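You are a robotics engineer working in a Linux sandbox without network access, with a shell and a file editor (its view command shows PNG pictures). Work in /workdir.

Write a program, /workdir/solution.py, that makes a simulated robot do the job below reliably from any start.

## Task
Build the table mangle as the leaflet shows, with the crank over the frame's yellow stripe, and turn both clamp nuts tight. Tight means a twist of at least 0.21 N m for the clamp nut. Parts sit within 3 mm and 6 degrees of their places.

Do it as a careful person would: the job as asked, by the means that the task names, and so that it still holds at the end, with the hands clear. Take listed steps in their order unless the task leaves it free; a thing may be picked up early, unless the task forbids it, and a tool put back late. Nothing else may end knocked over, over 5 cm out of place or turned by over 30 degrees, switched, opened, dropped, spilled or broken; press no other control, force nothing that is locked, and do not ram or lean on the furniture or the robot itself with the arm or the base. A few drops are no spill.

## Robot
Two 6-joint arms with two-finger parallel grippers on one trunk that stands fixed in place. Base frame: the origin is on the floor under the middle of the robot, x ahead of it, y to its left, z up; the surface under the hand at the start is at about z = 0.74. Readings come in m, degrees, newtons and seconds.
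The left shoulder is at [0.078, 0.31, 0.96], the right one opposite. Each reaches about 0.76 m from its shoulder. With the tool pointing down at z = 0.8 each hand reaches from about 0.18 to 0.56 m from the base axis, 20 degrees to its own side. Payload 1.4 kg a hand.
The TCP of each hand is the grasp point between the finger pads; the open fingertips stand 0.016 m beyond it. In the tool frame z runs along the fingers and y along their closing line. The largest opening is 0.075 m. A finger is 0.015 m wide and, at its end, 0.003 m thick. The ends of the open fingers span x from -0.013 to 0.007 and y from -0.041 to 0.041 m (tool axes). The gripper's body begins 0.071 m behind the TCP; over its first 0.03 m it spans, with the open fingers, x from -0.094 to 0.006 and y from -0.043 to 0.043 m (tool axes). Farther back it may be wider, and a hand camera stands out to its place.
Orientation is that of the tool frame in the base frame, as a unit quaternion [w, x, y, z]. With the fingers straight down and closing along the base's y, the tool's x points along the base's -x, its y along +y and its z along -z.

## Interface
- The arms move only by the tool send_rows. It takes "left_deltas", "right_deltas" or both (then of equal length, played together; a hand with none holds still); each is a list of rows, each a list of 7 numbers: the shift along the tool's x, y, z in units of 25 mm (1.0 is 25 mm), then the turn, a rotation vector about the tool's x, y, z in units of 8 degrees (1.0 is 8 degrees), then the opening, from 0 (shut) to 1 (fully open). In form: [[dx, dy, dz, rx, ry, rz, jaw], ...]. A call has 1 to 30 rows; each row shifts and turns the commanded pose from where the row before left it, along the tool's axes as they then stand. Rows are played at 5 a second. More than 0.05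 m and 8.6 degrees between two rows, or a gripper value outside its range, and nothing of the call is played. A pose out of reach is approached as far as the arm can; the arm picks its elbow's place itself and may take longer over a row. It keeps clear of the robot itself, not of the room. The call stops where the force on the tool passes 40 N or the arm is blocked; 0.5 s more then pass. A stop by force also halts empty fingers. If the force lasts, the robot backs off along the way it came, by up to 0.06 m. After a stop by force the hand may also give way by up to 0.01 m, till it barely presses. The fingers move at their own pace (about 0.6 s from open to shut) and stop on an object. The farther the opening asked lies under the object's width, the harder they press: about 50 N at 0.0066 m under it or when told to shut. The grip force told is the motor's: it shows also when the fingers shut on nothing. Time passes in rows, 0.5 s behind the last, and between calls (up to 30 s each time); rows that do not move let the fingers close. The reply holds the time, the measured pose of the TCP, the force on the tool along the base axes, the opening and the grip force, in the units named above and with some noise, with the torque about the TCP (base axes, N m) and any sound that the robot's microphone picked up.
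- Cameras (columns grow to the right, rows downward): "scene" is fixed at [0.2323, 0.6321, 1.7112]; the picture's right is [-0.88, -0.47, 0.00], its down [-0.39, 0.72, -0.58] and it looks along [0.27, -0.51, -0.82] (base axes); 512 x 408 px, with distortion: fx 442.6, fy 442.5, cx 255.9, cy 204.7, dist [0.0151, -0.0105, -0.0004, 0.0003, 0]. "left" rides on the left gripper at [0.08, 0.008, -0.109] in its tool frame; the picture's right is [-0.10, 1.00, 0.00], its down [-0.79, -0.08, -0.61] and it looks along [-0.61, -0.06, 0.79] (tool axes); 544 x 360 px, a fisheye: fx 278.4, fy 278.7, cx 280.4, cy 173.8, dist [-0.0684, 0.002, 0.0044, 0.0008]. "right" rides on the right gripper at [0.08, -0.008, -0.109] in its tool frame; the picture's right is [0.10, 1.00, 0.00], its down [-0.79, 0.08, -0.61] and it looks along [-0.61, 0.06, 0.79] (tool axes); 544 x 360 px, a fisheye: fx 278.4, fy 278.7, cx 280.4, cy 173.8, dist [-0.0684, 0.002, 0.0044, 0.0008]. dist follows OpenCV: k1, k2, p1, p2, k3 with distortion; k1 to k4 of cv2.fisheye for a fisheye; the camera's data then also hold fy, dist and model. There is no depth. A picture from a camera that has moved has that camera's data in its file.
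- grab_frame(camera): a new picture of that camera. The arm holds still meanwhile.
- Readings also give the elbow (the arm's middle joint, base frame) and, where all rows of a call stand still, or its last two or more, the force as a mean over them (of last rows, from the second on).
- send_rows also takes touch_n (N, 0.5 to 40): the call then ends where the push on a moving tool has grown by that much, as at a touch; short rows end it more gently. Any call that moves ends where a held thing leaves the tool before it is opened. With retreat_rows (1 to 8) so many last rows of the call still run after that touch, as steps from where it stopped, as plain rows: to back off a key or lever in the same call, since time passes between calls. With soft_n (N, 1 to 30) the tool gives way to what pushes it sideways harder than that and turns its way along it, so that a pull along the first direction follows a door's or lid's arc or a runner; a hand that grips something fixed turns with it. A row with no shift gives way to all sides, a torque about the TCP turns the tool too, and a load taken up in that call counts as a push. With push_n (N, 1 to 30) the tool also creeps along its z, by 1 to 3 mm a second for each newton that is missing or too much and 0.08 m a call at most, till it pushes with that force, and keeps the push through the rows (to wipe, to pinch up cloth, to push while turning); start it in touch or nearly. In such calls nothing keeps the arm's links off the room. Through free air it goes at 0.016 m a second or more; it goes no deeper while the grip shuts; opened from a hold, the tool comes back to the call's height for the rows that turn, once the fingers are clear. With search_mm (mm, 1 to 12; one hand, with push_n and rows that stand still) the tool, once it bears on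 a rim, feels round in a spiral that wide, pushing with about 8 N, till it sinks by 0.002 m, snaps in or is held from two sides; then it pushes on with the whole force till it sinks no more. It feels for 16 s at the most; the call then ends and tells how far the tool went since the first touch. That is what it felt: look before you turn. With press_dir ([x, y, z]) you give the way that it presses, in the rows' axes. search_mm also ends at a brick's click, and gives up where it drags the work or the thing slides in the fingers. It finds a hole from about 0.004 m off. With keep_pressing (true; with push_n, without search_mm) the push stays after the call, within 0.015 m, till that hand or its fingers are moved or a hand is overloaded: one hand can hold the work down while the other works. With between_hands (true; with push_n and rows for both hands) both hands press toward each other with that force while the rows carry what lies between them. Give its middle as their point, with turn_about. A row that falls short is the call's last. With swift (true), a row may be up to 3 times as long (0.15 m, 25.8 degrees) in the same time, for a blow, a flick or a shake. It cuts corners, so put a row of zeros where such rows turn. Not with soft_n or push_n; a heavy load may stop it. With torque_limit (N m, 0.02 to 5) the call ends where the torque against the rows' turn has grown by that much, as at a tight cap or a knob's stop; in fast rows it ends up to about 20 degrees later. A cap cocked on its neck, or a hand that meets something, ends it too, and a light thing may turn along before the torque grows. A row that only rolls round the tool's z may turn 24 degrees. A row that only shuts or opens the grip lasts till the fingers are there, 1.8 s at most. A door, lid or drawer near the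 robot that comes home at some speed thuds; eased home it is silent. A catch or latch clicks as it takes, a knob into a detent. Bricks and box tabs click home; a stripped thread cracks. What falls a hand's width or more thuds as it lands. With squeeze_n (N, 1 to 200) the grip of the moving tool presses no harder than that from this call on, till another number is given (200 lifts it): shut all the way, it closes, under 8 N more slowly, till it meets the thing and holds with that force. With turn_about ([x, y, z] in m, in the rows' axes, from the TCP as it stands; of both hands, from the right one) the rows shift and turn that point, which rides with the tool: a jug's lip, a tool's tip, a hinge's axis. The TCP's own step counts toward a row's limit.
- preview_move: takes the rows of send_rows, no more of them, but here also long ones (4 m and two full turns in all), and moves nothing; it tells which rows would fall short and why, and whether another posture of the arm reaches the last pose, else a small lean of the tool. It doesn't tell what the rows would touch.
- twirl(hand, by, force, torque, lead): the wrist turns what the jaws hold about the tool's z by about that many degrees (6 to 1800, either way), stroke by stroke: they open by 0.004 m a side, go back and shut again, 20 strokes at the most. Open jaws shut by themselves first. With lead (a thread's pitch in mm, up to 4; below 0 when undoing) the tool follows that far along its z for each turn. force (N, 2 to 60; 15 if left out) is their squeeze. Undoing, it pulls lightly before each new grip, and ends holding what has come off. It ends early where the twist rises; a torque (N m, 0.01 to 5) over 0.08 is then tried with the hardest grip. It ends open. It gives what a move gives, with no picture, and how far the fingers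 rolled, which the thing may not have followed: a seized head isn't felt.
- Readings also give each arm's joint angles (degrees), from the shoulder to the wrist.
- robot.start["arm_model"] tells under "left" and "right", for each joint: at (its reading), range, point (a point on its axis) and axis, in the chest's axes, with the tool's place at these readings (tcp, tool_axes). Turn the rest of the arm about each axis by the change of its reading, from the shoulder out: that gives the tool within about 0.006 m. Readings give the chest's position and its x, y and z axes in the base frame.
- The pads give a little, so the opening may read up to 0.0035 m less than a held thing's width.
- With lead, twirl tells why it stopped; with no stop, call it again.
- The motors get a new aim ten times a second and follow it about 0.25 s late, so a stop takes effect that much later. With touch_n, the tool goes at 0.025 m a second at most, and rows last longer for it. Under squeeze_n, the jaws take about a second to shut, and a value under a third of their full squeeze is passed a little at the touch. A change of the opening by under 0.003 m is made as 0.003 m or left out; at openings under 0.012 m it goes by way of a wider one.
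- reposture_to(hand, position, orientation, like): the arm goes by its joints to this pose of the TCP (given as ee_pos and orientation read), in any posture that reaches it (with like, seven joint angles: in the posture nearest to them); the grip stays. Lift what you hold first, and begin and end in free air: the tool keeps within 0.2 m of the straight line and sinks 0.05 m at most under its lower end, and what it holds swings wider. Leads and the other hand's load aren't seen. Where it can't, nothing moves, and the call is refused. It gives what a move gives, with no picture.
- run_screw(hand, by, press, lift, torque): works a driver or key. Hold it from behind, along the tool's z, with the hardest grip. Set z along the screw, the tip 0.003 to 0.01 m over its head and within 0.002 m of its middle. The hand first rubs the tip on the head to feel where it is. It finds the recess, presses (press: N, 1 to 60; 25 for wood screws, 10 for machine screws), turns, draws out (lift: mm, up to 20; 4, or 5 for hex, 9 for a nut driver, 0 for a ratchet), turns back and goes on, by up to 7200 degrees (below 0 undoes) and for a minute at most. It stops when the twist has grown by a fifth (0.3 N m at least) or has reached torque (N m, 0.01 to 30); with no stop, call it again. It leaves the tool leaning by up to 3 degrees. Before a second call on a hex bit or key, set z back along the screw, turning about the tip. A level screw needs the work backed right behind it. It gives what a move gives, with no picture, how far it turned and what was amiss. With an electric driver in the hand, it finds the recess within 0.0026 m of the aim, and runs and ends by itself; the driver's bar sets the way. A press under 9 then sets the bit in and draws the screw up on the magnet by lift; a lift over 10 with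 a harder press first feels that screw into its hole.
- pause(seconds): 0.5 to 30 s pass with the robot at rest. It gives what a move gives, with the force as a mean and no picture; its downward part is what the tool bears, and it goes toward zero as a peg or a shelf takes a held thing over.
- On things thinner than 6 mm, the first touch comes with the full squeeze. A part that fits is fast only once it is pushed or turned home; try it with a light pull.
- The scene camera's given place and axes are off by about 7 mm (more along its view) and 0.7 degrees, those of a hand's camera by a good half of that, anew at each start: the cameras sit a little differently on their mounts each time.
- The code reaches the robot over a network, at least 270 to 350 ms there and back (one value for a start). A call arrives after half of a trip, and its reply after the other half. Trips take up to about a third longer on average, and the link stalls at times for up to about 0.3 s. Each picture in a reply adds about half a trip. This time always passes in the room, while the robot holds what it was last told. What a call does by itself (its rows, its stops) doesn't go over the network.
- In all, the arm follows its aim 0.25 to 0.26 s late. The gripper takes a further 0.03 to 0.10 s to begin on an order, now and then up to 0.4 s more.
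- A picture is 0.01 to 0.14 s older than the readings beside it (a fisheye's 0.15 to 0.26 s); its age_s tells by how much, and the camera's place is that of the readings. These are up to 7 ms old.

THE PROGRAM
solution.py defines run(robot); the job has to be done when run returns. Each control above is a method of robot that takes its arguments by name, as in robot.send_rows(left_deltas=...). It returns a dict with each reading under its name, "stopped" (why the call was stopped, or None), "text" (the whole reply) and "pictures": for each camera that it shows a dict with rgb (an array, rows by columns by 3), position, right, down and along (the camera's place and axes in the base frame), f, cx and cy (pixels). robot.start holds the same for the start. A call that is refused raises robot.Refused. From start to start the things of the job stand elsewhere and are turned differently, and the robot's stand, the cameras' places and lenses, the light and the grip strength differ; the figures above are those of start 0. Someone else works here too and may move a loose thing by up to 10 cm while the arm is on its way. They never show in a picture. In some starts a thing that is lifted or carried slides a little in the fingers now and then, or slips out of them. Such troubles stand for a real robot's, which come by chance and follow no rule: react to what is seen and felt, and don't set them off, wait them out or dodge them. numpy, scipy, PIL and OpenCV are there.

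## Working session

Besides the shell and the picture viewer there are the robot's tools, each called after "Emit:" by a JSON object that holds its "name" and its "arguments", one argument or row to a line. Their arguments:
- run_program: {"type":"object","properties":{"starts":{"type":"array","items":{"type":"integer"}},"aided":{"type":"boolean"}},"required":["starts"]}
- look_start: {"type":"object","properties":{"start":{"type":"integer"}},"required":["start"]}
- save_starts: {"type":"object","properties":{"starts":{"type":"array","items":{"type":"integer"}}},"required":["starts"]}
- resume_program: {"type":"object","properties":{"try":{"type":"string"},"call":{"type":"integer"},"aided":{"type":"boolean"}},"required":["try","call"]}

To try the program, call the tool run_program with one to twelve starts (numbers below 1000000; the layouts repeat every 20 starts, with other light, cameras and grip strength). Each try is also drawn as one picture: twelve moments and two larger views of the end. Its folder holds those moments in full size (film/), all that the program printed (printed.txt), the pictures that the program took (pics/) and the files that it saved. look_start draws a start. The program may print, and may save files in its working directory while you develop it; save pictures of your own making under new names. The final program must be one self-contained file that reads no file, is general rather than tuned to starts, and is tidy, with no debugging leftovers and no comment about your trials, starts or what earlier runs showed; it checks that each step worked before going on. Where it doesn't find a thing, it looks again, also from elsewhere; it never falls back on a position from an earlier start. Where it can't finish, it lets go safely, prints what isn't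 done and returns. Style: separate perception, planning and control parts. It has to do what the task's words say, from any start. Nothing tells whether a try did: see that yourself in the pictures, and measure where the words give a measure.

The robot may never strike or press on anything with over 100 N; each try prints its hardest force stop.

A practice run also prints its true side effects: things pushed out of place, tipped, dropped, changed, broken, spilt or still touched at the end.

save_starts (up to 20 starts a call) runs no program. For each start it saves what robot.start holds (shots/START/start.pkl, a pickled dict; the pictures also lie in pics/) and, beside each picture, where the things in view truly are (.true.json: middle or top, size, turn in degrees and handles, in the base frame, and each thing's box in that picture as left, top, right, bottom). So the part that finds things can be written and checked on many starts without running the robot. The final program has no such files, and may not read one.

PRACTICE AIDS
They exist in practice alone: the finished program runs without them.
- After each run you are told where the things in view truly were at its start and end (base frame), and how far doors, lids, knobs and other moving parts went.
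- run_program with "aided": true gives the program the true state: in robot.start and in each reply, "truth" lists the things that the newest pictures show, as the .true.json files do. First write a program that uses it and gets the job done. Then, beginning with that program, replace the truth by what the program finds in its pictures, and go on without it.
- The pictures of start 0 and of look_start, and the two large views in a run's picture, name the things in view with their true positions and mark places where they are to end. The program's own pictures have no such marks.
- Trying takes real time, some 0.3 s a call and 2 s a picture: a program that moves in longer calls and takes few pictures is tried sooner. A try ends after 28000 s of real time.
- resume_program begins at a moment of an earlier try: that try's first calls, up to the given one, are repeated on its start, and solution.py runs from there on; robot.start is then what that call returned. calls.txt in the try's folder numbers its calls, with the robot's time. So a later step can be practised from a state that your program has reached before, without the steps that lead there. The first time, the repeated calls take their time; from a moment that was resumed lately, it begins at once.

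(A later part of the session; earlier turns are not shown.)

```bash
cd /workdir; cat src/f_belief.py src/g1_ground.py src/g2_sight.py src/z_dev.py
```

```text
# ======================================================================================
# Perception: one Kalman filter over the arms' errors and the poses of all things
# ======================================================================================

class Belief:
    """The joint covariance of its members, each of which has six unknowns."""

    SIZE = 6 * 28

    def __init__(self):
        self.cov = np.zeros((self.SIZE, self.SIZE))
        self.members = []

    def enrol(self, member, cov):
        at = slice(6 * len(self.members), 6 * len(self.members) + 6)
        self.members.append(member)
        self.cov[at, at] = cov
        return at

    def rewrite(self, at, J, noise):
        """The unknowns `at` become J times all unknowns, plus noise."""
        rows = J @ self.cov
        self.cov[at], self.cov[:, at] = rows, rows.T
        self.cov[at, at] = rows @ J.T + noise

    def learn(self, camera, thing, fit):
        """Takes in a fit of the thing in a picture of that camera."""
        damp = np.linalg.inv(np.eye(6) + fit.curvature @ spread(0.15, 0.07))
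        H, g, total = damp @ fit.curvature, damp @ fit.slope, np.zeros(self.SIZE)
        for _ in range(3):
            T, J = thing.seen_from(camera)
            gain = self.cov @ J.T @ np.linalg.inv(np.eye(6) + H @ J @ self.cov @ J.T)
            step = gain @ (g - H @ (unscrew(inv(fit.T) @ T) - J @ total)) - total
            total += step
            for member in self.members:
                member.nudge(step[member.at])
        self.cov -= gain @ H @ J @ self.cov
        self.cov = (self.cov + self.cov.T) / 2


class Joints:
    """An arm's joint readings q, and the offsets by which the true angles differ from them."""

    def __init__(self, belief, side):
        self.side, self.q, self.offsets = side, JOINT_REST.copy(), np.zeros(6)
        self.at = belief.enrol(self, np.diag(np.radians([1.2, 0.8, 0.9, 4, 2, 3]) ** 2))
        self.stand = Body(belief, None, np.eye(4), np.zeros((6, 6)))
        # Over the middle of the work the readings are right in place, though not in turn.
        middle = pose(DOWN, (0.4, 0.3 * SIDES[side], 0.95))
        J, A = np.zeros((6, Belief.SIZE)), adjoint(pose(None, middle[:3, 3]))
        J[:3, self.at] = -joint_twists(side, inverse(side, middle), middle[:3, 3])[:3]
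        belief.rewrite(self.stand.at, J, A @ spread(np.array([5, 3, 3]), np.array([0.3, 0.8, 0.1])) @ A.T)

    def nudge(self, x):
        self.offsets += np.degrees(x)

    def pose(self, q=None):
        return self.stand.T @ forward(self.side, (self.q if q is None else q) + self.offsets)

    def sway(self):
        J = self.stand.sway()
        J[:, self.at] = adjoint(self.stand.T) @ joint_twists(self.side, self.q + self.offsets)
        return J


class Body:
    """Something with an uncertain pose T on its parent (None for the robot's base)."""

    def __init__(self, belief, parent, T, cov):
        self.belief, self.parent, self.T = belief, parent, T
        self.at = belief.enrol(self, cov)

    def nudge(self, x):
        self.T = self.T @ screw(x)

    def pose(self):
        return self.parent.pose() @ self.T if self.parent else self.T

    def sway(self):
        """How the body moves in the base frame with each unknown."""
        J = self.parent.sway() if self.parent else np.zeros((6, Belief.SIZE))
        J[:, self.at] = adjoint(self.pose())
        return J

    def seen_from(self, other):
        """The pose in the other's frame, and how it moves (in own axes) with each unknown."""
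        T = self.pose()
        return inv(other.pose()) @ T, adjoint(inv(T)) @ (self.sway() - other.sway())

    def doubt(self, other):
        J = self.seen_from(other)[1]
        return J @ self.belief.cov @ J.T

    def put(self, parent, T, cov):
        """Forgets what was known: the body is at about T on this parent."""
        self.parent, self.T = parent, T
        self.belief.rewrite(self.at, np.zeros((6, Belief.SIZE)), cov)

    def hand_over(self, parent, noise, keep=np.eye(6)):
        """The body stays where it is but rides on a new parent; `keep` picks what is still known."""
        self.T, J = self.seen_from(parent)
        self.parent = parent
        self.belief.rewrite(self.at, keep @ J, noise)

    def loosen(self, noise):
        self.belief.cov[self.at, self.at] += noise


class Rig:
    """Where one hand and its camera truly are, given the arm's readings."""

    PLAY = spread(1.0, 0.2)

    def __init__(self, belief, side, reading):
        self.side = side
        self.joints = Joints(belief, side)
        self.hand = Body(belief, self.joints, np.eye(4), self.PLAY)
        self.mount = inv(self.tool_reading(reading)) @ Picture(reading["pictures"][side]).T
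        self.camera = Body(belief, self.hand, self.mount, spread(np.array([2.5, 2.5, 4.5]), 0.3))
        self.read(reading)

    def tool_reading(self, reading):
        w, *xyz = reading[self.side + "_orientation"]
        return pose(Rotation.from_quat([*xyz, w]).as_matrix(), reading[self.side + "_ee_pos"])

    def read(self, reading):
        self.opening = reading[self.side + "_finger_gap"]
        self.follow(self.tool_reading(reading))

    def follow(self, T):
        """Takes the tool's pose as read. The play of the links changes as the arm moves."""
        distance, angle = gap(forward(self.side, self.joints.q), T)
        q = inverse(self.side, T)
        self.joints.q = self.joints.q if q is None else q
        if distance > 0.5 * MM or angle > 0.3:
            keep = math.exp(-(distance + 2 * MM * angle + 3 * MM) / 0.2)
            J = np.zeros((6, Belief.SIZE))
            J[:, self.hand.at] = keep * np.eye(6)
            self.hand.T = screw(keep * unscrew(self.hand.T))
            self.hand.belief.rewrite(self.hand.at, J, (1 - keep ** 2) * self.PLAY)

    def tool_at(self, q):
        return self.joints.pose(q) @ self.hand.T

    def joints_for(self, T):
        """The readings at which the tool truly is at T, or None."""
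        q = inverse(self.side, inv(self.joints.stand.T) @ T @ inv(self.hand.T))
        return None if q is None else q - self.joints.offsets

    @property
    def shape(self):
        return hand_shape(self.side, round(self.opening / MM * 2) / 2)[0]


class Thing(Body):
    """A thing of the job. It rides on the base, on a hand, or on the frame once it is fitted."""

    def __init__(self, belief, kind, T, cov):
        super().__init__(belief, None, T, cov)
        self.kind, self.seat, self.lost = kind, None, False

    @property
    def body(self):
        return self.kind.shape, self.pose()


def lying(kind, T, millimetres, degrees):
    """The covariance of a thing's pose where it lies on something level."""
    tilt = 0.3 * degrees if kind is BAR else 0.02 if kind is FRAME else 0.3
    cov = spread(np.array([millimetres, millimetres, 0.1 if kind is FRAME else 0.4 if kind.small else 1.5]),
                 np.array([tilt, tilt, degrees]))
    if kind is CRANK_ROLLER:
        cov[3:, 3:] += np.outer(T[:3, 0], T[:3, 0]) * np.radians(degrees) ** 2
    return in_own_axes(kind, T[:3, :3].T, cov)


def in_own_axes(kind, R, cov):
    """Turns a covariance by R, and leaves out a turn that doesn't show."""
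    A = adjoint(pose(R))
    if kind.spin is not None and kind is not CRANK_ROLLER:
        A[3 + kind.spin] = 0
    return A @ cov @ A.T


# ======================================================================================
# Perception: a map of the table, and finding things on it
# ======================================================================================

class Ground:
    """Maps, in cells on the plane of the table, of where the table is and where tall things stand."""

    CELL, CORNER, CELLS = 0.004, np.array([0.1, -0.9]), (225, 450)

    def __init__(self, table, tall):
        self.table = table
        self.tall_distance = self.distances(~tall)

    @classmethod
    def distances(cls, free):
        return cv2.distanceTransform(free.astype("u1"), cv2.DIST_L2, 5) * cls.CELL

    @classmethod
    def lookup(cls, image, points):
        cells = np.clip(((points[..., :2] - cls.CORNER) / cls.CELL).astype(int), 0, np.array(cls.CELLS) - 1)
        return image[cells[..., 0], cells[..., 1]]

    @classmethod
    def footprint(cls, bodies):
        taken = np.zeros(cls.CELLS, "u1")
        for shape, T in bodies:
            for solid in shape.solids:
                cells = (apply(T, solid.points)[:, :2] - cls.CORNER) / cls.CELL
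                cv2.fillConvexPoly(taken, cv2.convexHull(cells[:, ::-1].astype("i4")), 1)
        return taken > 0

    def spare(self, bodies):
        """How far each cell is from the bodies and from the end of the bare table."""
        return self.distances(self.table & ~self.footprint(bodies))

    def from_tall(self, points):
        return self.lookup(self.tall_distance, points[points[:, 2] < TABLE + 0.3]).min(initial=1.0)


# ======================================================================================
# Perception: keeping track of the things
# ======================================================================================

class Sight:
    """Takes pictures and keeps the belief about the arms and the things up to date."""

    def __init__(self, robot, belief, rigs):
        self.robot, self.belief, self.rigs = robot, belief, rigs
        self.things, self.frame = [], None
        self.ground = Ground(np.ones(Ground.CELLS, bool), np.zeros(Ground.CELLS, bool))

    def add(self, kind, T, cov):
        self.things.append(Thing(self.belief, kind, T, cov))
        return self.things[-1]

    def look(self, rig, fingers=False):
        picture = Picture(self.robot.grab_frame(camera=rig.side)["pictures"][rig.side])
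        picture.rig, picture.reading = rig, picture.T @ inv(rig.mount)
        picture.hands = {each: (each.shape, each.joints.q) for each in self.rigs}
        return self.place(picture, fingers)

    def place(self, picture, fingers=False):
        """Works out where a hand's picture was taken from, by the frame where that is in view."""
        rig, hand = picture.rig, picture.hands[picture.rig][0]
        rig.follow(picture.reading)
        if fingers:
            fit = Fit(picture, hand, inv(rig.camera.T), rig.hand.doubt(rig.camera), [])
            if fit.score > 0.45:
                self.belief.learn(rig.camera, rig.hand, fit)
        picture.own = [(hand, inv(rig.camera.T))]
        if self.frame:
            self.spot(picture, self.frame, lying(FRAME, self.frame.T, 10, 4))
        picture.T = rig.camera.pose()
        return picture

    def others(self, picture, thing):
        """What else the picture shows, with poses in its camera."""
        C = inv(picture.rig.camera.pose())
        hands = [(shape, C @ rig.tool_at(q)) for rig, (shape, q) in picture.hands.items() if rig is not picture.rig]
        return picture.own + hands + [(other.kind.shape, C @ other.pose())
                                      for other in self.things if other is not thing and not other.lost]

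    def spot(self, picture, thing, wider=None):
        """Fits a thing where it is believed to be, and learns from that. Returns whether it is there.

        If the view is good but the fit is not, the thing may have shifted by the covariance `wider`."""
        camera, others = picture.rig.camera, self.others(picture, thing)
        T, doubt = thing.seen_from(camera)[0], thing.doubt(camera)
        fit = Fit(picture, thing.kind.shape, T, doubt, others)
        least, plenty = (50, 200) if thing is self.frame else (12, 12)
        good_view = np.sum(Outline(picture, thing.kind.shape, T, others).scale < 4) >= plenty
        if wider is not None and good_view and (fit.score < 0.55 or fit.surprise > 3.5):
            shifted = Fit(picture, thing.kind.shape, T, doubt + wider, others)
            needed = max(0.38, fit.score + 0.1 - 0.03 * max(fit.surprise - 1, 0))
            if shifted.count >= plenty and shifted.score > needed and shifted.surprise < 4:
                thing.loosen(wider)
                fit = shifted
        seen = fit.count >= least and fit.surprise < 5.5 and fit.score > (0.25 if fit.surprise < 3 else 0.35)
        if seen:
            self.belief.learn(camera, thing, fit)
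        return seen

# ====== DEV HOOKS ======
import pickle, time, traceback, os, sys
np.set_printoptions(precision=1, suppress=True, linewidth=200)
KINDS = {k.name: k for k in (*STEPS, FRAME, ROLLER_REST, RACK)}; KINDS['mangle frame'] = FRAME; KINDS['mangle top bar'] = BAR
G = globals()

def from_truth(t):
    k = KINDS.get(t['name']); c = np.array(t['centre'], float); R = rz(t['yaw'])
    if k is None: return None, None
    if k in (RACK, ROLLER_REST): return k, pose(R @ rz(90), [*c[:2], .74])
    if k is CRANK_ROLLER: R = R @ rx(-t['tilt']); return k, pose(R, c - R @ [.0325, 0, -.0196])
    if k is PRESSURE_ROLLER: return k, pose(R, c)
    if k is BLOCK: R = R @ rz(90)
    return k, pose(R, c - [0, 0, (k.shape.high[2]) / 2])

def fake_ground(F):
    X, Y = np.mgrid[:Ground.CELLS[0], :Ground.CELLS[1]] * Ground.CELL + Ground.CORNER[:, None, None]; x, y = F[:2, 3]
    tall = (X > x + .17) & (abs(Y - y) < .23)
    return Ground((X > x - .27) & (abs(Y - y) < .62) & (X < x + .3) & ~tall, tall)

class Tap:
    def __init__(s, robot):
        s.robot, s.start, s.Refused, s.n = robot, robot.start, robot.Refused, 0
        s.out = open('log.pkl', 'wb') if CFG.get('log', 1) else None
        s.truth = robot.start.get('truth'); s.time = robot.start.get('time', 0); s.dump(('start', {}, robot.start))
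    def dump(s, x):
        if s.out: pickle.dump(x, s.out); s.out.flush()
    def __getattr__(s, name):
        def call(**kw):
            rep = getattr(s.robot, name)(**kw); s.n += 1
            s.dump((name, kw, rep if name == 'grab_frame' else {k: v for k, v in rep.items() if k != 'pictures'}))
            s.time = rep.get('time', s.time)
            if rep.get('truth'): s.truth = rep['truth']
            if rep.get('stopped'): say('STOPPED', rep['stopped'])
            if name != 'grab_frame':
                extra = [l for l in rep['text'].split('\n') if not l.startswith(('left_', 'right_', 'time', 'chest', 'truth')) and 'joints allow' not in l and l.strip()]
                if extra: say('TEXT', ' | '.join(extra)[:300])
            return rep
        return call

TAP = None
DEVLOG = open('dev.txt', 'w')
def say(*a):
    print(f'[{TAP.n} {TAP.time:.0f}s]', *a, flush=True, file=DEVLOG)
    if a[0] in ('SETBACK', 'STOPPED', 'end, cpu', 'NOTE'): print(f'[{TAP.n} {TAP.time:.0f}s]', *[str(x)[:90] for x in a], flush=True)

class Saver(pickle.Pickler):
    def persistent_id(s, o):
        if isinstance(o, Tap): return 'TAP'
        if isinstance(o, Kind): return 'K' + o.name
        if isinstance(o, type) and G.get(o.__name__) is o and o.__module__ == Job.__module__: return 'C' + o.__name__
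class Loader(pickle.Unpickler):
    def persistent_load(s, k): return TAP if k == 'TAP' else KINDS[k[1:]] if k[0] == 'K' else G[k[1:]]

def checkpoint(job, why):
    job.drive.reply = {k: v for k, v in job.drive.reply.items() if k != 'pictures'}
    if CFG.get('log', 1):
        with open(f'ck{TAP.n}.pkl', 'wb') as f: Saver(f).dump(job)
    say('=====', why)

def hook(cls, name):
    def deco(fn):
        orig = getattr(cls, name)
        setattr(cls, name, lambda *a, **k: fn(orig, *a, **k))
    return deco

def nm(x): return x.kind.name if isinstance(x, Thing) else x.side if isinstance(x, Rig) else x.name if isinstance(x, Kind) else ''
def mm(x): return np.asarray(x) * ([1e3] * 3 + [57.3] * 3)[:len(x)]

def overlay(pic, shape, T, others, path):
    p = pic.project(apply(T, shape.corners)); lo = np.clip(p.min(0) - 25, 0, pic.size - 40).astype(int); hi = np.clip(p.max(0) + 25, lo + 40, pic.size).astype(int)
    s = float(np.clip(640 / (hi - lo).max(), 1, 5))
    im = (255 * (pic.rgb[lo[1]:hi[1], lo[0]:hi[0]] / 255) ** .8).astype('u1'); im = cv2.resize(im, None, fx=s, fy=s, interpolation=cv2.INTER_CUBIC)
    o = Outline(pic, shape, T, others, every=3)
    for q, c in zip(o.pixels - lo, o.crease): cv2.circle(im, tuple(np.round(((q + .5) * s - .5) * 16).astype(int).tolist()), 13, (0, 255, 255) if c else (255, 0, 255), -1, cv2.LINE_AA, 4)
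    cv2.imwrite(path, im[..., ::-1], [cv2.IMWRITE_JPEG_QUALITY, 92])

LASTFIT = []
@hook(Fit, '__init__')
def _(orig, self, *a, **k):
    orig(self, *a, **k); LASTFIT.append(self)

QUIET = [False]
@hook(Sight, 'spot')
def _(orig, self, picture, thing, *a, **k):
    LASTFIT.clear(); ok = orig(self, picture, thing, *a, **k)
    if QUIET[0] or (thing is self.frame and (LASTFIT[0].count < 50 or ok and len(LASTFIT) == 1 and LASTFIT[0].surprise < 3 and not CFG.get('verbose'))): return ok
    txt = ' / '.join(f'sc {f.score:.2f} n {f.count:.0f} su {f.surprise:.1f}' + (f' mo {mm(f.motion)}' if f.surprise > 3 or f is not LASTFIT[0] and f.score > LASTFIT[0].score + .05 else '') for f in LASTFIT)
    err = ''
    if TAP.truth and thing.kind is not CRANK_ROLLER:
        c = apply(thing.pose(), thing.kind.shape.middle); d = [c - t['centre'] for t in TAP.truth if KINDS.get(t['name']) is thing.kind]
        e = [apply(self.frame.pose(), [0, 0, .096]) - t['centre'] for t in TAP.truth if KINDS.get(t['name']) is FRAME]
        if thing is self.frame: d = e
        if d: err = f'err {mm(min(d, key=np.linalg.norm))}' + (f' fr {mm(e[0])}' if e else '')
    say('  spot', picture.rig.side[0], thing.kind.name, ok, txt, err)
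    if CFG.get('log', 1): overlay(picture, thing.kind.shape, thing.seen_from(picture.rig.camera)[0], self.others(picture, thing), f'o{TAP.n:03d}_{thing.kind.name.split()[-1]}.jpg')
    return ok

def traced(name, ck=False):
    @hook(Job, name)
    def _(orig, self, *a, **k):
        what = ' '.join([name, *filter(None, map(nm, a))])
        checkpoint(self, what) if ck else say(what)
        return orig(self, *a, **k)
for name in ('place_frame', 'fit_part', 'pull', 'carry', 'tighten'):
    if hasattr(Job, name): traced(name, True)
for name in ('take', 'set_down', 'insert', 'let_go', 'haul', 'turn_to'): traced(name)

@hook(Job, 'offset_from_seat')
def _(orig, self, part):
    r = orig(self, part); T = inv(self.frame.pose()) @ part.pose()
    say('  offset', mm(r), 'ends', *mm(apply(T, ends_of(part.kind)) - apply(seated(part.kind, T, part.seat), ends_of(part.kind)))[:2] if 0 else (apply(T, ends_of(part.kind)) - apply(seated(part.kind, T, part.seat), ends_of(part.kind))) * 1e3)
    return r

@hook(Job, 'slide_in')
def _(orig, self, arm, H, entry):
    r = orig(self, arm, H, entry); p = apply(arm.held.T, ends_of(arm.held.kind))
    say('  slide_in', r, *(apply(arm.hand.pose(), p) - apply(H, p)) * 1e3)
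    return r

@hook(Drive, 'set_jaws')
def _(orig, self, openings, **k):
    orig(self, openings, **k)
    say('  jaws', *[f'{a.side} {a.opening * 1e3:.1f} F {self.reply[a.side + "_grip_force"]}' for a in openings])

@hook(Drive, 'align')
def _(orig, self, arm, H, points, *a, **k):
    n = TAP.n; r = orig(self, arm, H, points, *a, **k)
    if TAP.n > n: say('  align', TAP.n - n, 'calls, miss', *(apply(arm.hand.pose(), points) - apply(H, points)) * 1e3)
    return r

@hook(Setback, '__init__')
def _(orig, self, *a): orig(self, *a); say('SETBACK', *a)

def truth_stock(self, pictures):
    seen = {}
    for t in TRUTHS:
        seen[t['name'], tuple(np.round(t['centre'], 2))] = t
    L = []
    for t in seen.values():
        k, T = from_truth(t)
        if k and not any(k is k2 and gap(T, T2)[0] < .015 for k2, T2 in L): L.append((k, T))
    for k, T in L:
        th = self.add(k, T, lying(k, T, 1 if k is FRAME else 3, .5 if k is FRAME else 3))
        if k is FRAME: self.frame = th; self.ground = fake_ground(T)
    now = {r: forward(r.side, r.joints.q) for r in self.rigs}
    QUIET[0] = True
    for p in pictures:
        self.place(p)
        for th in self.things:
            if th is not self.frame: self.spot(p, th)
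    QUIET[0] = False
    for r in self.rigs: r.follow(now[r]); say('offsets', r.joints.offsets)
    for th, (k, T) in zip(self.things, L): say('  ', k.name, th.pose()[:3, 3] * 1e3, mm(unscrew(inv(T) @ th.pose())))

TRUTHS = []
@hook(Sight, 'look')
def _(orig, self, *a, **k):
    p = orig(self, *a, **k); TRUTHS.extend(TAP.truth or []); return p

def run(robot):
    global TAP
    TAP = Tap(robot); TRUTHS.extend(TAP.truth or [])
    if CFG.get('truth'): Sight.take_stock = truth_stock
    try:
        if CFG.get('ck'):
            job = Loader(open(CFG['ck'], 'rb')).load(); TAP.n = int(CFG['ck'].split('ck')[-1][:-4]); job.drive.reply = robot.start
        else:
            job = Job(TAP)
        exec(CFG['do'], G, dict(job=job, robot=TAP))
    except Exception:
        print("\n".join(f"{f.name}:{f.lineno} {f.line[:90]}" for f in traceback.extract_tb(sys.exc_info()[2])[2:] if f.name not in ("_", "<lambda>"))[-700:], repr(sys.exc_info()[1])[:300])
    say('end, cpu', round(time.process_time()))
```

```bash
cd /workdir; cat src/h_planning.py; cat mk.py mkx.py rp.py ed.py
```

```text
# ======================================================================================
# Planning: free room and paths
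# ======================================================================================

def separation(a, A, b, B, most):
    """A lower bound of the distance between two shapes at their poses, up to `most`."""
    T = inv(B) @ A
    middle = apply(T, a.middle)
    if np.linalg.norm(middle - np.clip(middle, b.low, b.high)) > a.radius + most:
        return most
    return min(b.distance(apply(T, a.probes), most), a.distance(apply(inv(T), b.probes), most))


def hand_bodies(side, H, opening):
    return [(shape, H) for shape in hand_shape(side, round(opening / MM))]


def arm_bodies(rig, q, opening):
    return hand_bodies(rig.side, rig.tool_at(q), opening) + [(FOREARM_SHAPE, links(rig.side, q)[2])]


class Room:
    """What is in the way: shapes at their poses, the table, and tall things of unknown shape."""

    def __init__(self, ground, obstacles):
        self.ground, self.obstacles = ground, list(obstacles)

    def plus(self, obstacles):
        return Room(self.ground, self.obstacles + list(obstacles))

    def clearance(self, movers, most, need=-1.0):
        """The least distance from the movers to anything; the search ends below `need`."""
        for shape, T in movers:
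            points = apply(T, shape.corners)
            most = min(most, points[:, 2].min() - TABLE + 3 * MM, self.ground.from_tall(points))
            if shape is not FOREARM_SHAPE:
                most = separation(shape, T, TRUNK_SHAPE, np.eye(4), most)
            for other, place in self.obstacles:
                if most < need:
                    return most
                most = separation(shape, T, other, place, max(most, 0)) if most > 0 else min(
                    most, separation(shape, T, other, place, 0))
        return most


FREE = 0.02
Path = collections.namedtuple("Path", "out across into spare")


def way_out(rig, q, clearance):
    """The roomiest straight line from q into free air: its joint angles and least clearance."""
    H, at_first = rig.tool_at(q), clearance(q, FREE + 2 * MM, -1)
    if at_first > FREE + MM:
        return [q], FREE
    behind, inward = unit((H[:3, 0] - H[:3, 2]) * [1, 1, 0]), unit((arm_base(rig.side) - H[:3, 3]) * [1, 1, 0])
    best, least = (math.inf, None, None), min(at_first - MM, 4 * MM)
    for direction in (UP, -H[:3, 2], behind, behind + UP, 0.3 * inward + UP, inward + UP, UP - 0.3 * inward,
                      0.4 * UP + H[:3, 1], 0.4 * UP - H[:3, 1]):
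        qs, spares = [q], [at_first]
        while len(qs) < 26 and spares[-1] >= least:
            qs.append(rig.joints_for(shift(*0.008 * len(qs) * unit(direction)) @ H))
            cost = np.sum(1 / (np.maximum(spares, 0) + 3 * MM) ** 2)
            if joint_room(qs[-1]) < 2 or cost > best[0]:
                break
            spares.append(clearance(qs[-1], FREE + 2 * MM, least))
            if spares[-1] > FREE + MM:
                best = (cost, qs, min(spares))
                break
    return best[1:]


def way_across(rig, start, goal, clearance):
    """Joint angles that join two poses in free air, by way of raised poses where need be."""
    def length(a, b):
        return np.linalg.norm((a - b) * [8, 8, 8, 4, 4, 3]) * MM

    def passable(a, b):
        shares = np.linspace(0, 1, int(length(a, b) / 0.015) + 3)[1:-1]
        return all(clearance(a + share * (b - a), FREE, FREE - 2 * MM) >= FREE - 2 * MM
                   for share in shares[np.argsort(np.arange(len(shares)) % 5, kind="stable")])

    random, nodes, known = np.random.default_rng(0), [start, goal], {}
    for batch in (0, 16, 30, 60, 100):
        for _ in range(batch):
            share = np.clip(random.uniform(-0.3, 1.3), 0, 1)
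            T = forward(rig.side, start + share * (goal - start) + random.normal(size=6) * [5, 0, 0, 0, 4, 8] * batch / 30)
            inward = unit((arm_base(rig.side) - T[:3, 3]) * [1, 1, 0])
            lean = rot(np.cross(UP, inward) * random.uniform(0, 0.4) * random.integers(2))
            place = T[:3, 3] + inward * random.uniform(-0.02, 0.12) + UP * random.uniform(0, 1.08 - min(T[2, 3], 1.04))
            q = inverse(rig.side, pose(lean @ T[:3, :3], place))
            if joint_room(q) > 4 and clearance(q, 1.3 * FREE, 1.2 * FREE) >= 1.2 * FREE:
                nodes.append(q)
        cost = np.array([[length(a, b) ** 1.1 + 0.03 if known.get((i, j), True) else 0
                          for j, b in enumerate(nodes)] for i, a in enumerate(nodes)])
        for _ in range(6 * len(nodes)):
            before = dijkstra(cost, indices=0, return_predecessors=True)[1]
            if before[1] < 0:
                break
            way = [1]
            while way[0] != 0:
                way.insert(0, before[way[0]])
            for i, j in zip(way, way[1:]):
                if (i, j) not in known:
                    known[i, j] = known[j, i] = passable(nodes[i], nodes[j])
                if not known[i, j]:
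                    cost[i, j] = cost[j, i] = 0
                    break
            else:
                return [nodes[i] for i in way]
    return None


def plan_path(rig, room, goal, opening, load=None):
    """A way from where the arm is to the goal, or None. load: a shape and its pose in the hand."""
    def clearance(q, most, need):
        movers = arm_bodies(rig, q, opening)
        return room.clearance(movers + ([(load[0], movers[0][1] @ load[1])] if load else []), most, need)

    (out, _), (into, spare) = way_out(rig, rig.joints.q, clearance), way_out(rig, goal, clearance)
    across = out and into and way_across(rig, out[-1], into[-1], clearance)
    return across and Path(out[1:], across, into[-2::-1], spare)


def vantages(rig, shape, T, room):
    """Poses of the tool from which its camera sees much of a shape, the best first."""
    middle, points = apply(T, shape.middle), apply(T, shape.probes[::len(shape.probes) // 150 + 1])
    x, y, _ = middle - arm_base(rig.side)
    views = []
    for turn, tilt, distance in itertools.product((0, 35, -35, 70, -70), (-15, 5, 25, 45), (0.2, 0.27, 0.35, 0.45)):
        R = tool_axes(math.degrees(math.atan2(y, x)) + turn, tilt)
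        eye = middle - distance * R @ ry(-18) @ UP
        H = pose(R, eye - R @ rig.mount[:3, 3])
        q = rig.joints_for(H)
        if joint_room(q) > 8 and room.clearance(arm_bodies(rig, q, rig.opening), 0.04, 0.04) >= 0.04:
            nearness = cast([(other, shift(*-eye) @ place) for other, place in room.obstacles], unit(points - eye))[0]
            seen = np.mean(nearness * (np.linalg.norm(points - eye, axis=1) - 2 * MM) < 1)
            views.append((seen - distance - abs(turn) / 2000 - abs(tilt - 5) / 500, H))
    return [H for _, H in sorted(views, key=lambda view: -view[0])]


def stroke(rig, H, centre):
    """The longest clockwise turn of the tool, through or near H, about an upright axis."""
    poses = [shift(*centre) @ pose(rz(-angle)) @ shift(*-centre) @ H for angle in np.arange(0, 720, 7.5)]
    runs = itertools.groupby(poses, lambda T: joint_room(rig.joints_for(T)) > 5)
    return max((list(run) for reached, run in runs if reached), key=len, default=[])


# ======================================================================================
# Planning: which hand takes a part how, and where it is set down on the way
# ======================================================================================

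PLAY_TO_TAKE, PLAY_TO_LEAVE = 16 * MM, 5 * MM
HOVER = 45 * MM
Transfer = collections.namedtuple("Transfer", "cost rig take leave site")


def upright(kind, T):
    """The pose of a thing with a roller's turn about its axis left out."""
    if kind.spin != 0:
        return T
    across = unit(np.cross(UP, T[:3, 0]))
    return pose(np.c_[T[:3, 0], across, np.cross(T[:3, 0], across)], T[:3, 3])


@functools.cache
def variants(kind):
    """Turns that leave a part the same, each with a cost."""
    flips = range(0, 360, 15) if kind.spin == 2 else (0, 180) if kind.reversible else (0,)
    leans = (0, 12, -12, 25, -25) if kind.spin == 0 else (0,)
    return [(abs(lean) / 15, pose(rz(flip) @ rx(lean))) for flip in flips for lean in leans]


def hold_at(point, tilt, yaw=0.0):
    """The tool's pose with its fingertips at the height of the point and their pads over it."""
    pads = (5.5 * math.cos(math.radians(tilt)) + 7 * math.sin(math.radians(tilt))) * MM
    return pose(tool_axes(yaw, tilt), point + pads * UP) @ shift(MM, 0, -10 * MM)


@functools.cache
def holds(kind):
    """The tool's poses on a part, each with a cost."""
    return [(0.4 * rank, pose(rz(flip)) @ hold_at(np.array([slide * MM, 0, kind.tip]), tilt))
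            for rank, (tilt, slide) in enumerate(kind.styles) for flip in ((0,) if kind.reversible else (0, 180))]


def strain(rig, poses):
    """A cost that grows as the poses come near the limits of the arm."""
    spare = math.inf
    for H in poses:
        spare = min(spare, joint_room(rig.joints_for(H)))
        if spare < 7:
            return math.inf
    return (22 / spare) ** 2


class Site:
    """A pose of a part at which a hand comes down on it, or with it, from a height."""

    def __init__(self, kind, T, room, rise=HOVER, play=PLAY_TO_TAKE, need=3 * MM):
        self.kind, self.T, self.room = kind, T, room
        self.rise, self.play, self.need = rise, play, need
        self.known = {}

    def best(self, rig, hold):
        """The cost and the tool's pose of the best way for this arm with that hold."""
        if (rig, hold) not in self.known:
            self.known[rig, hold] = self.search(rig, holds(self.kind)[hold][1])
        return self.known[rig, hold]

    def search(self, rig, hold):
        best, ways = (math.inf, None), []
        if np.linalg.norm(self.T[:3, 3] - arm_base(rig.side)) > 0.8:
            return best
        for cost, turn in variants(self.kind):
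            H = upright(self.kind, self.T) @ turn @ hold
            cost += strain(rig, [shift(z=self.rise) @ H, H])
            if cost < math.inf:
                ways.append((cost + (rig.joints_for(H)[5] / 120) ** 2, H))
        for cost, H in sorted(ways, key=lambda way: way[0]):
            if cost < best[0]:
                movers = [body for height in np.linspace(0, self.rise, int(self.rise / 0.025) + 2)
                          for body in hand_bodies(rig.side, shift(z=height) @ H, self.kind.width + self.play)]
                movers.append((FOREARM_SHAPE, links(rig.side, rig.joints_for(H))[2]))
                spare = self.room.clearance(movers, self.need + 6 * MM, self.need) - self.need
                cost += 3 * (1 - spare / (6 * MM)) ** 2
                if spare >= 0 and cost < best[0]:
                    best = (cost, H)
        return best

    def rigs(self, rigs):
        return [rig for rig in rigs if any(self.best(rig, k)[1] is not None for k in range(len(holds(self.kind))))]


def seat_site(kind, frame, seat, room):
    rise = kind.entry - seat[2, 3] + 8 * MM
    return Site(kind, frame @ seat, room, rise, PLAY_TO_LEAVE, need=-7 * MM if kind is BOARD else -1.5 * MM)


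def direct(rigs, source, target):
    """The best single transfer between two sites, or None."""
    best = None
    for (k, (cost, _)), rig in itertools.product(enumerate(holds(source.kind)), rigs):
        first, second = sorted((source, target), key=lambda site: -len(site.known))
        if cost + first.best(rig, k)[0] < (best.cost if best else math.inf):
            cost += first.best(rig, k)[0] + second.best(rig, k)[0]
            if cost < (best.cost if best else math.inf):
                best = Transfer(cost, rig, source.best(rig, k)[1], target.best(rig, k)[1], target)
    return best


def free_spots(kind, room, keep_off=()):
    """Poses in which a part could lie on the table, clear of everything."""
    spare = room.ground.spare(room.obstacles + list(keep_off))
    places = np.mgrid[0.2:0.66:0.025, -0.65:0.66:0.025].reshape(2, -1).T
    yaws = (0,) if kind.spin == 2 else range(0, 180 if kind.reversible else 360, 45 if kind.small else 15)
    outline = kind.shape.probes[::max(1, len(kind.shape.probes) // 120)]
    spots = []
    for yaw in yaws:
        for roll in ((78, -78) if kind is CRANK_ROLLER else (0,)):
            points = places[:, None] + (outline @ (rz(yaw) @ rx(roll)).T)[:, :2]
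            free = room.ground.lookup(spare, points).min(1) > (0.022 if kind.small else 0.018)
            spots += [pose(rz(yaw), (*place, TABLE + kind.level)) for place in places[free] if roll >= 0]
    return spots


def ranked(spots, givers, takers, near):
    """Spots in the order in which both sets of arms are likely to reach them with ease."""
    def stretch(T, rigs):
        return min(abs(np.linalg.norm((T[:3, 3] - arm_base(rig.side))[:2]) - 0.34) for rig in rigs)

    random = np.random.default_rng(0)
    return sorted(spots, key=lambda T: stretch(T, givers) ** 2 + stretch(T, takers) ** 2
                  + 0.01 * np.linalg.norm(T[:3, 3] - near) + 0.002 * random.random())


def by_way_of(rigs, source, targets, room, spots, patience=150):
    """The best two transfers by way of one of the spots, or None."""
    givers, takers = source.rigs(rigs), [rig for target in targets for rig in target.rigs(rigs)]
    ways = []
    if givers and takers:
        for T in ranked(spots, givers, takers, source.T[:3, 3])[:patience]:
            spot = Site(source.kind, T, room)
            first = direct(givers, source, spot)
            ways += [[first, last] for last in (first and direct(takers, spot, t) for t in targets) if last]
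            if len(ways) >= 8:
                break
    return min(ways, key=lambda way: way[0].cost + way[1].cost, default=None)


def plan_route(rigs, source, targets, later=None, keep_off=()):
    """Transfers that bring a part to one of the targets, or None.

    With `later`, the room as it will be by then, the last one starts from a spot off `keep_off`."""
    kind, room = source.kind, source.room
    ways = [] if later else [[way] for way in (direct(rigs, source, target) for target in targets) if way]
    best = min(ways, key=lambda way: way[0].cost, default=None)
    if best and best[0].cost < 12:
        return best
    later = later or room
    spots = free_spots(kind, later, keep_off)
    way = by_way_of(rigs, source, targets, later, spots)
    if way and (not best or way[0].cost + way[1].cost + 5 < best[0].cost):
        return way
    if best or not source.rigs(rigs):
        return best
    takers = [rig for target in targets for rig in target.rigs(rigs)]
    for T in ranked(free_spots(kind, room), source.rigs(rigs), takers or rigs, source.T[:3, 3])[:40]:
        first = direct(rigs, source, Site(kind, T, room))
        way = first and by_way_of(rigs, first.site, targets, later, spots, patience=25)
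        if way:
            return [first, *way]
    return None


# ======================================================================================
# Planning: sliding the frame to where both arms reach all of it
# ======================================================================================

Pull = collections.namedtuple("Pull", "grips poses")
FRAME_RIM = FRAME.shape.probes[FRAME.shape.probes[:, 2] < 6 * MM][::3]
CRANK_ROOM = Shape([box((133, 185), (-60, 60), (15, 140), "bulk")], spacing=8)
WING_PLAY = 42 * MM


def slide(start, end):
    distance, angle = gap(start, end)
    return [blend(start, end, share) for share in np.linspace(0, 1, int(distance / 0.02 + angle / 6) + 2)]


def awkwardness(F):
    """How hard the seats are to reach with the frame there; under 4 all are easy."""
    x, y = F[:2, 3]
    return (max(x - 0.41, 0) / 0.022) ** 2 + (y / 0.04) ** 2 + (wrap(heading(F) - 90, 180) / 9) ** 2


def wing_grips(rig, poses, room):
    """For each end of the frame the best grip on a wing that this arm can keep through the poses."""
    grips = {}
    for (end, side), tilt in itertools.product(QUARTERS, (45, 35, 55)):
        G = hold_at(np.array([end * 110, side * 58, 62]) * MM, tilt, -90 * side)
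        raised = [shift(z=HOVER) @ F @ G for F in (poses[0], poses[-1])]
        cost = strain(rig, raised + [F @ G for F in poses]) + abs(tilt - 45) / 20
        if cost < grips.get(end, (math.inf,))[0]:
            beyond = shift(*0.025 * unit((poses[-1] @ G - poses[0] @ G)[:3, 3])) @ poses[-1]
            movers = [body for F in (*poses[::2], beyond) for body in hand_bodies(rig.side, F @ G, WING_PLAY)]
            if room.clearance(movers, 0.011, 0.01) >= 0.01:
                grips[end] = (cost, G)
    return grips


def plan_pulls(rigs, F, room):
    """Pulls, by both hands or by one, that bring the frame to the best free place."""
    spare = room.ground.spare(room.obstacles)
    clear = Ground.distances(~Ground.footprint(room.obstacles))

    def fits(poses, need):
        rims = [apply(T, FRAME_RIM) for T in poses]
        need = min(need, Ground.lookup(spare, rims[0]).min())
        return all(Ground.lookup(spare, rim).min() >= need for rim in rims[1:])

    def rating(T):
        distance, angle = gap(F, T)
        crowded = max(0, 0.03 - Ground.lookup(clear, apply(T, np.vstack([FRAME_RIM, CRANK_ROOM.probes]))).min())
        return awkwardness(T) + 8 * distance + angle / 40 + (crowded / 0.018) ** 2

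    def two_handed(poses):
        left, right = (wing_grips(rig, poses, room) for rig in rigs)
        end = 1 if poses[-1][1, 0] > 0 else -1
        if end in left and -end in right:
            return Pull(dict(zip(rigs, (left[end][1], right[-end][1]))), poses)
        return None

    def pivots(start):
        """One hand on a wing turns the frame about its far foot."""
        for rig, angle in itertools.product(rigs, (45, -45, 25, -25, 12, -12)):
            for end, (_, G) in wing_grips(rig, [start], room).items():
                foot = shift(*-0.145 * unit(G[:2, 3]))
                poses = [start @ foot @ pose(rz(a)) @ inv(foot) for a in np.linspace(0, angle, 8)]
                if strain(rig, [shift(z=HOVER) @ T @ G for T in poses]) < math.inf and fits(poses, 0.012):
                    yield Pull({rig: G}, poses)

    square = 90 + 180 * round((heading(F) - 90) / 180)
    goals = [pose(rz(square + turn), (x, y, TABLE)) for x in np.arange(0.425, 0.6, 0.01)
             for y in np.arange(-0.15, 0.151, 0.015) for turn in (0, 7, -7, 14, -14)]
    goals = sorted((T for T in goals if Ground.lookup(spare, apply(T, FRAME_RIM)).min() >= 0.012), key=rating)
    goals = [T for T in goals[:150] if rating(T) < rating(F) - 1]
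    pulls = []
    while goals and len(pulls) < 4:
        start = pulls[-1].poses[-1] if pulls else F
        open_goals = (T for T in goals if rating(T) < rating(goals[0]) + 3 and fits(slide(start, T), 0.012))
        for goal in itertools.islice(open_goals, 4):
            pull = two_handed(slide(start, goal))
            if pull:
                return pulls + [pull]
        pull = min(pivots(start), default=None,
                   key=lambda pull: np.linalg.norm(apply(pull.poses[-1], FRAME_RIM) - apply(goals[0], FRAME_RIM)))
        if not pull:
            break
        pulls.append(pull)
    return pulls


import glob,sys
def mk(**cfg):
    src='\n'.join(open(f).read().rstrip('\n')+'\n\n' for f in sorted(glob.glob('/workdir/src/[a-w]*_*.py'))).rstrip('\n')+'\n'
    if cfg: src+='\nCFG = '+repr(cfg)+'\n'+open('/workdir/src/z_dev.py').read()
    compile(src,'solution.py','exec'); open('/workdir/solution.py','w').write(src)
if __name__=='__main__': mk(**eval('dict('+' '.join(sys.argv[1:])+')'))
import mk,sys
mk.mk(do="G.update(locals()); exec("+repr(open('/workdir/exp1.py').read())+",G)",**eval('dict('+' '.join(sys.argv[1:])+')'))
from lg import *
import os
CFG=dict(log=0); _cwd=os.getcwd(); os.chdir('/tmp'); exec(open('/workdir/src/z_dev.py').read()); os.chdir(_cwd)
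class End(Exception): pass
class Fake:
    Refused=End
    def __init__(s,L,i): s.L,s.i,s.start=L,i,L[i][2]
    def __getattr__(s,name):
        def call(**kw):
            s.i+=1
            if s.i>=len(s.L) or s.L[s.i][0]!=name or s.i>s.stop: raise End
            return s.L[s.i][2]
        return call
def ckpt(run,n):
    return Loader(open(glob.glob(f'/workdir/runs/{run}*/ck{n}.pkl')[0],'rb')).load()
def replay(run,n,do,stop=10**9,first=0,L=None):
    """first: call number at which the run's log begins"""
    global TAP
    L=L or load(run); fake=Fake(L,n-first); fake.stop=stop-first
    TAP=Tap(fake); TAP.n=n; job=ckpt(run,n)
    try: do(job)
    except End: pass
    return job
def sub(p,*pairs):
    p='/workdir/src/'+p+'.py'; s=open(p).read()
    for a,b in pairs:
        assert a in s,(p,a); s=s.replace(a,b)
    open(p,'w').write(s)
def between(p,a,b,new):
    p='/workdir/src/'+p+'.py'; s=open(p).read(); i=s.index(a); j=s.index(b,i) if b else len(s)
    open(p,'w').write(s[:i]+new+s[j:])
```

View /workdir/start0/pics/000_scene.png

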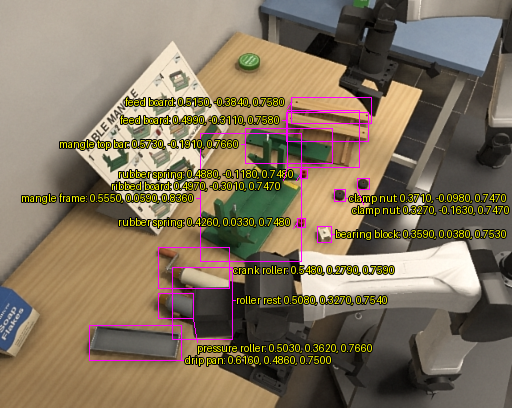

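```bash
cd /workdir; ls runs | tr '\n' ' '; ls runs/022_start0 | tr '\n' ' ' | cut -c1-1500; echo; grep -v TEXT runs/022_start0/dev.txt | tail -40 | cut -c1-200; cat lg.py; cat exp1.py
```

```text
002_start1 003_start12 004_start12 005_start0 006_start14 006_start16 006_start5 006_start8 007_start16 008_start14 009_start5 010_start14 010_start5 011_start14 011_start5 012_start5 013_start0 014_start0 015_start0 016_start0 017_start0 018_start0 019_start0 020_start0 021_start0 022_start0 023_start0 023_start5 024_start0 024_start5 025_start0 025_start5 025_start8 calls.txt ck353.pkl ck417.pkl ck496.pkl dev.txt film film.png log.pkl o357_board.jpg o365_board.jpg o366_board.jpg o366_frame.jpg o371_board.jpg o372_board.jpg o372_frame.jpg o374_board.jpg o375_board.jpg o375_frame.jpg o395_board.jpg o396_board.jpg o401_board.jpg o402_board.jpg o404_board.jpg o405_board.jpg o412_board.jpg o413_board.jpg o417_board.jpg o421_bar.jpg o421_frame.jpg o431_bar.jpg o432_bar.jpg o437_bar.jpg o438_bar.jpg o441_bar.jpg o442_bar.jpg o456_bar.jpg o457_bar.jpg o459_bar.jpg o460_bar.jpg o462_bar.jpg o463_bar.jpg o475_bar.jpg o476_bar.jpg o480_bar.jpg o484_nut.jpg o492_nut.jpg o493_nut.jpg o495_frame.jpg o495_nut.jpg o496_nut.jpg pics printed.txt solution.py 

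[449 1340s]   slide_in False [ 3.1  3.7 27.2] [ 3.2  3.7 23.8]
[450 1344s]   align 1 calls, miss [ 0.3 -0.1 -2.3] [ 0.2 -0.2 -2.1]
[451 1348s]   slide_in False [-0.6  0.9 21.8] [ 0.5  0.9 21.4]
[452 1352s]   align 1 calls, miss [0.1 0.2 3. ] [0.2 0.2 2.9]
[453 1356s]   slide_in False [ 3.   2.8 27.4] [ 2.7  2.9 23.9]
[454 1360s] turn_to left top bar
[456 1363s]   spot r top bar True sc 0.71 n 181 su 1.2 err [-0.1  2.1  0.3] fr [-0.2  1.7 -1. ]
[457 1363s]   spot l top bar True sc 0.58 n 204 su 1.9 err [0.2 0.9 0.4] fr [-0.   1.9 -1. ]
[458 1368s]   align 1 calls, miss [0.1 0.  1.1] [0.1 0.  0.5]
[459 1368s]   spot r top bar True sc 0.69 n 183 su 0.3 err [ 1.1 -0.3 -0.2] fr [-0.   1.9 -1. ]
[460 1368s]   spot l top bar True sc 0.61 n 210 su 1.2 err [ 1.1 -0.3 -0.6] fr [ 0.   1.9 -1. ]
[461 1373s]   align 1 calls, miss [-0.5 -0.1 -0.9] [-0.8 -0.1 -0.6]
[462 1373s]   spot r top bar True sc 0.69 n 182 su 0.2 err [ 0.6  0.4 -0.6] fr [ 0.   1.9 -1. ]
[463 1373s]   spot l top bar True sc 0.63 n 210 su 0.7 err [ 0.7  0.4 -0.8] fr [ 0.1  1.9 -1. ]
[464 1378s]   align 1 calls, miss [-0.3 -0.2  1. ] [-0.1 -0.2  1.1]
[465 1382s]   slide_in False [ 2.   2.  26.3] [ 2.2  2.1 24.4]
[466 1386s]   align 1 calls, miss [0.4 0.1 0.8] [1.  0.1 0.6]
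[467 1390s]   slide_in False [ 2.5  0.8 26.5] [ 2.   0.8 23.6]
[469 1398s]   align 2 calls, miss [0.  0.4 1.8] [0.  0.4 1.6]
[470 1402s]   slide_in False [ 2.8  2.8 26.9] [ 3.1  2.9 24. ]
[472 1410s]   align 2 calls, miss [-0.3  1.3  0.4] [0.1 1.3 0.4]
[474 1419s]   slide_in True [-0.2  0.8  1.9] [-0.3  0.8  0.8]
[475 1419s]   spot r top bar True sc 0.69 n 171 su 0.6 err [ 1.   0.9 -0.9] fr [ 0.1  1.9 -1. ]
[476 1419s]   spot l top bar True sc 0.52 n 179 su 2.3 / sc 0.64 n 172 su 0.5 mo [-1.  -0.5 -1.  -2.2  0.1 -0.2] err [ 1.   0.  -1.9] fr [ 0.   1.8 -1. ]
[476 1419s]   offset [ 2.3 -0.4] ends [ 1.7  1.6 -0.8] [ 1.7  1.2 -0.4]
[476 1419s] let_go right frame
[478 1424s]   jaws right 18.7 F 0.1
[480 1425s]   spot l top bar True sc 0.63 n 192 su 1.9 err [-0.3  0.5 -1. ] fr [ 0.   1.8 -1. ]
[480 1425s] take left clamp nut
[484 1439s]   spot l clamp nut True sc 0.52 n 116 su 0.9 / sc 0.53 n 117 su 0.5 err [1.  0.9 0.4] fr [ 0.   1.8 -1. ]
[486 1448s]   jaws left 28.3 F 14.8
[490 1462s] turn_to right clamp nut
[492 1466s]   spot l clamp nut True sc 0.52 n 102 su 1.1 / sc 0.56 n 101 su 0.4 err [ 1.8  0.6 -2.2] fr [-0.3  1.6 -1. ]
[493 1466s]   spot r clamp nut True sc 0.79 n 22 su 2.2 err [ 0.2  1.7 -0.6] fr [-0.4  1.6 -1. ]
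[494 1471s]   align 1 calls, miss [-0.1  0.4 -0.6] [-0.1  0.4 -0.6]
[495 1471s]   spot l frame True sc 0.61 n 350 su 3.9 mo [-1.2  1.2  0.  -0.   0.   0.2] / sc 0.61 n 350 su 0.3 err [-0.3  1.8 -1. ] fr [-0.3  1.8 -1. ]
[495 1471s]   spot l clamp nut True sc 0.46 n 103 su 0.8 / sc 0.54 n 102 su 0.3 mo [ 0.7  0.3 -0.7 -0.8  1.2 -0. ] err [-0.1  2.1 -0.2] fr [-0.3  1.8 -1. ]
[496 1471s]   spot r clamp nut True sc 0.66 n 23 su 0.8 err [-0.  2.  0.] fr [-0.4  1.7 -1. ]
[496 1471s] ===== nut over
[496 1471s] end, cpu 8
from lib import *
def load(run):
    run=glob.glob(f'/workdir/runs/{run}*')[0]; f=open(run+'/log.pkl','rb'); L=[]
    while True:
        try: L.append(pickle.load(f))
        except EOFError: return L
def brief(L,a,b,sides=('left','right')):
    for i in range(a,min(b,len(L))):
        name,kw,r=L[i]
        if name=='grab_frame': print(i,'pic',kw['camera']); continue
        o={k:v for k,v in kw.items() if 'deltas' not in k}
        print(i,name[:4],[len(kw.get(s+'_deltas',[])) for s in SIDES],o or '',f"{r['time']:.0f}s",*[f"{s[0]} {(np.array(r[s+'_ee_pos'])*1e3).round(1)} F{np.array(r[s+'_ft_force']).round(0)} M{np.array(r[s+'_wrist_torque'])} g{r[s+'_finger_gap']*1e3:.1f}" for s in sides if s+'_deltas' in kw],r['stopped'] or '')
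def mont(run,names,cols=3,out='v/a.png'):
    run=glob.glob(f'/workdir/runs/{run}*')[0]
    fs=[f for n in names for f in sorted(glob.glob(f'{run}/o{n}*'))]
    montage([np.array(Image.open(f)) for f in fs],cols,out,labels=[f.split('/')[-1] for f in fs])
def raw(L,idx,cols=2,s=1.3,out='v/a.png',gamma=.8):
    montage([(255*(np.array(list(L[i][2]['pictures'].values())[0]['rgb'])/255.)**gamma).astype('u1') for i in idx],cols,out,s,labels=idx)
def orders(L,side,a,b,T0):
    """nominal commanded pose after each call a..b-1 from T0"""
    out={}
    T=T0.copy()
    for i in range(a,b):
        for r in L[i][1].get(side+'_deltas',[]): T=T@pose(rot(np.radians(np.array(r[3:6])*8)),np.array(r[:3])*.025)
        out[i]=T.copy()
    return out
arm=job.arms[1]; D=job.drive; rng=np.random.default_rng(1); P=np.array([[.11,0,0],[-.11,0,0]])
arm.jaw=.04
def step(H,share,rows=2):
    q=arm.joints.q; d=arm.aim(H)-q; way=np.sign(d)*(np.abs(d)>0.035)
    lead=arm.order-arm.order_for(q); lead=np.where((way!=0)&(way*lead<share*DEAD_BAND),way*share*DEAD_BAND,lead)
    first=q+lead; last=q+d*np.abs(way)+lead
    D.play({arm:list(np.linspace(first,last,rows)) if rows>2 else [last]*rows})
    m=(apply(arm.hand.pose(),P)-apply(H,P))*1e3
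    return np.linalg.norm(m[:,:2],axis=1).max(),m[:,2].mean()
D.move(arm,paced(arm.side,[arm.joints.q,inverse('right',pose(tool_axes(30,10),(0.3,-0.2,1.0)))]),True)
for share in (0.5,0.8,1.0):
  for rep in range(3):
    H=pose(tool_axes(rng.uniform(40,85),rng.uniform(15,25)),(rng.uniform(.33,.36),rng.uniform(-.1,-.03),.98))
    D.move(arm,paced(arm.side,[arm.joints.q,arm.aim(shift(z=.008)@H)]),True)
    m=(apply(arm.hand.pose(),P)-apply(H,P))*1e3; out=[(np.linalg.norm(m[:,:2],axis=1).max(),m[:,2].mean()-8)]
    for z in (5,3,1.5,0,0,0): out.append(step(shift(z=z*MM)@H,share))
    out.append(step(shift(z=-3*MM)@H,share,4)); out.append(step(shift(z=-9*MM)@H,share,5))
    say('R',share,' '.join(f'{a:.1f}/{b:.1f}' for a,b in out))
```

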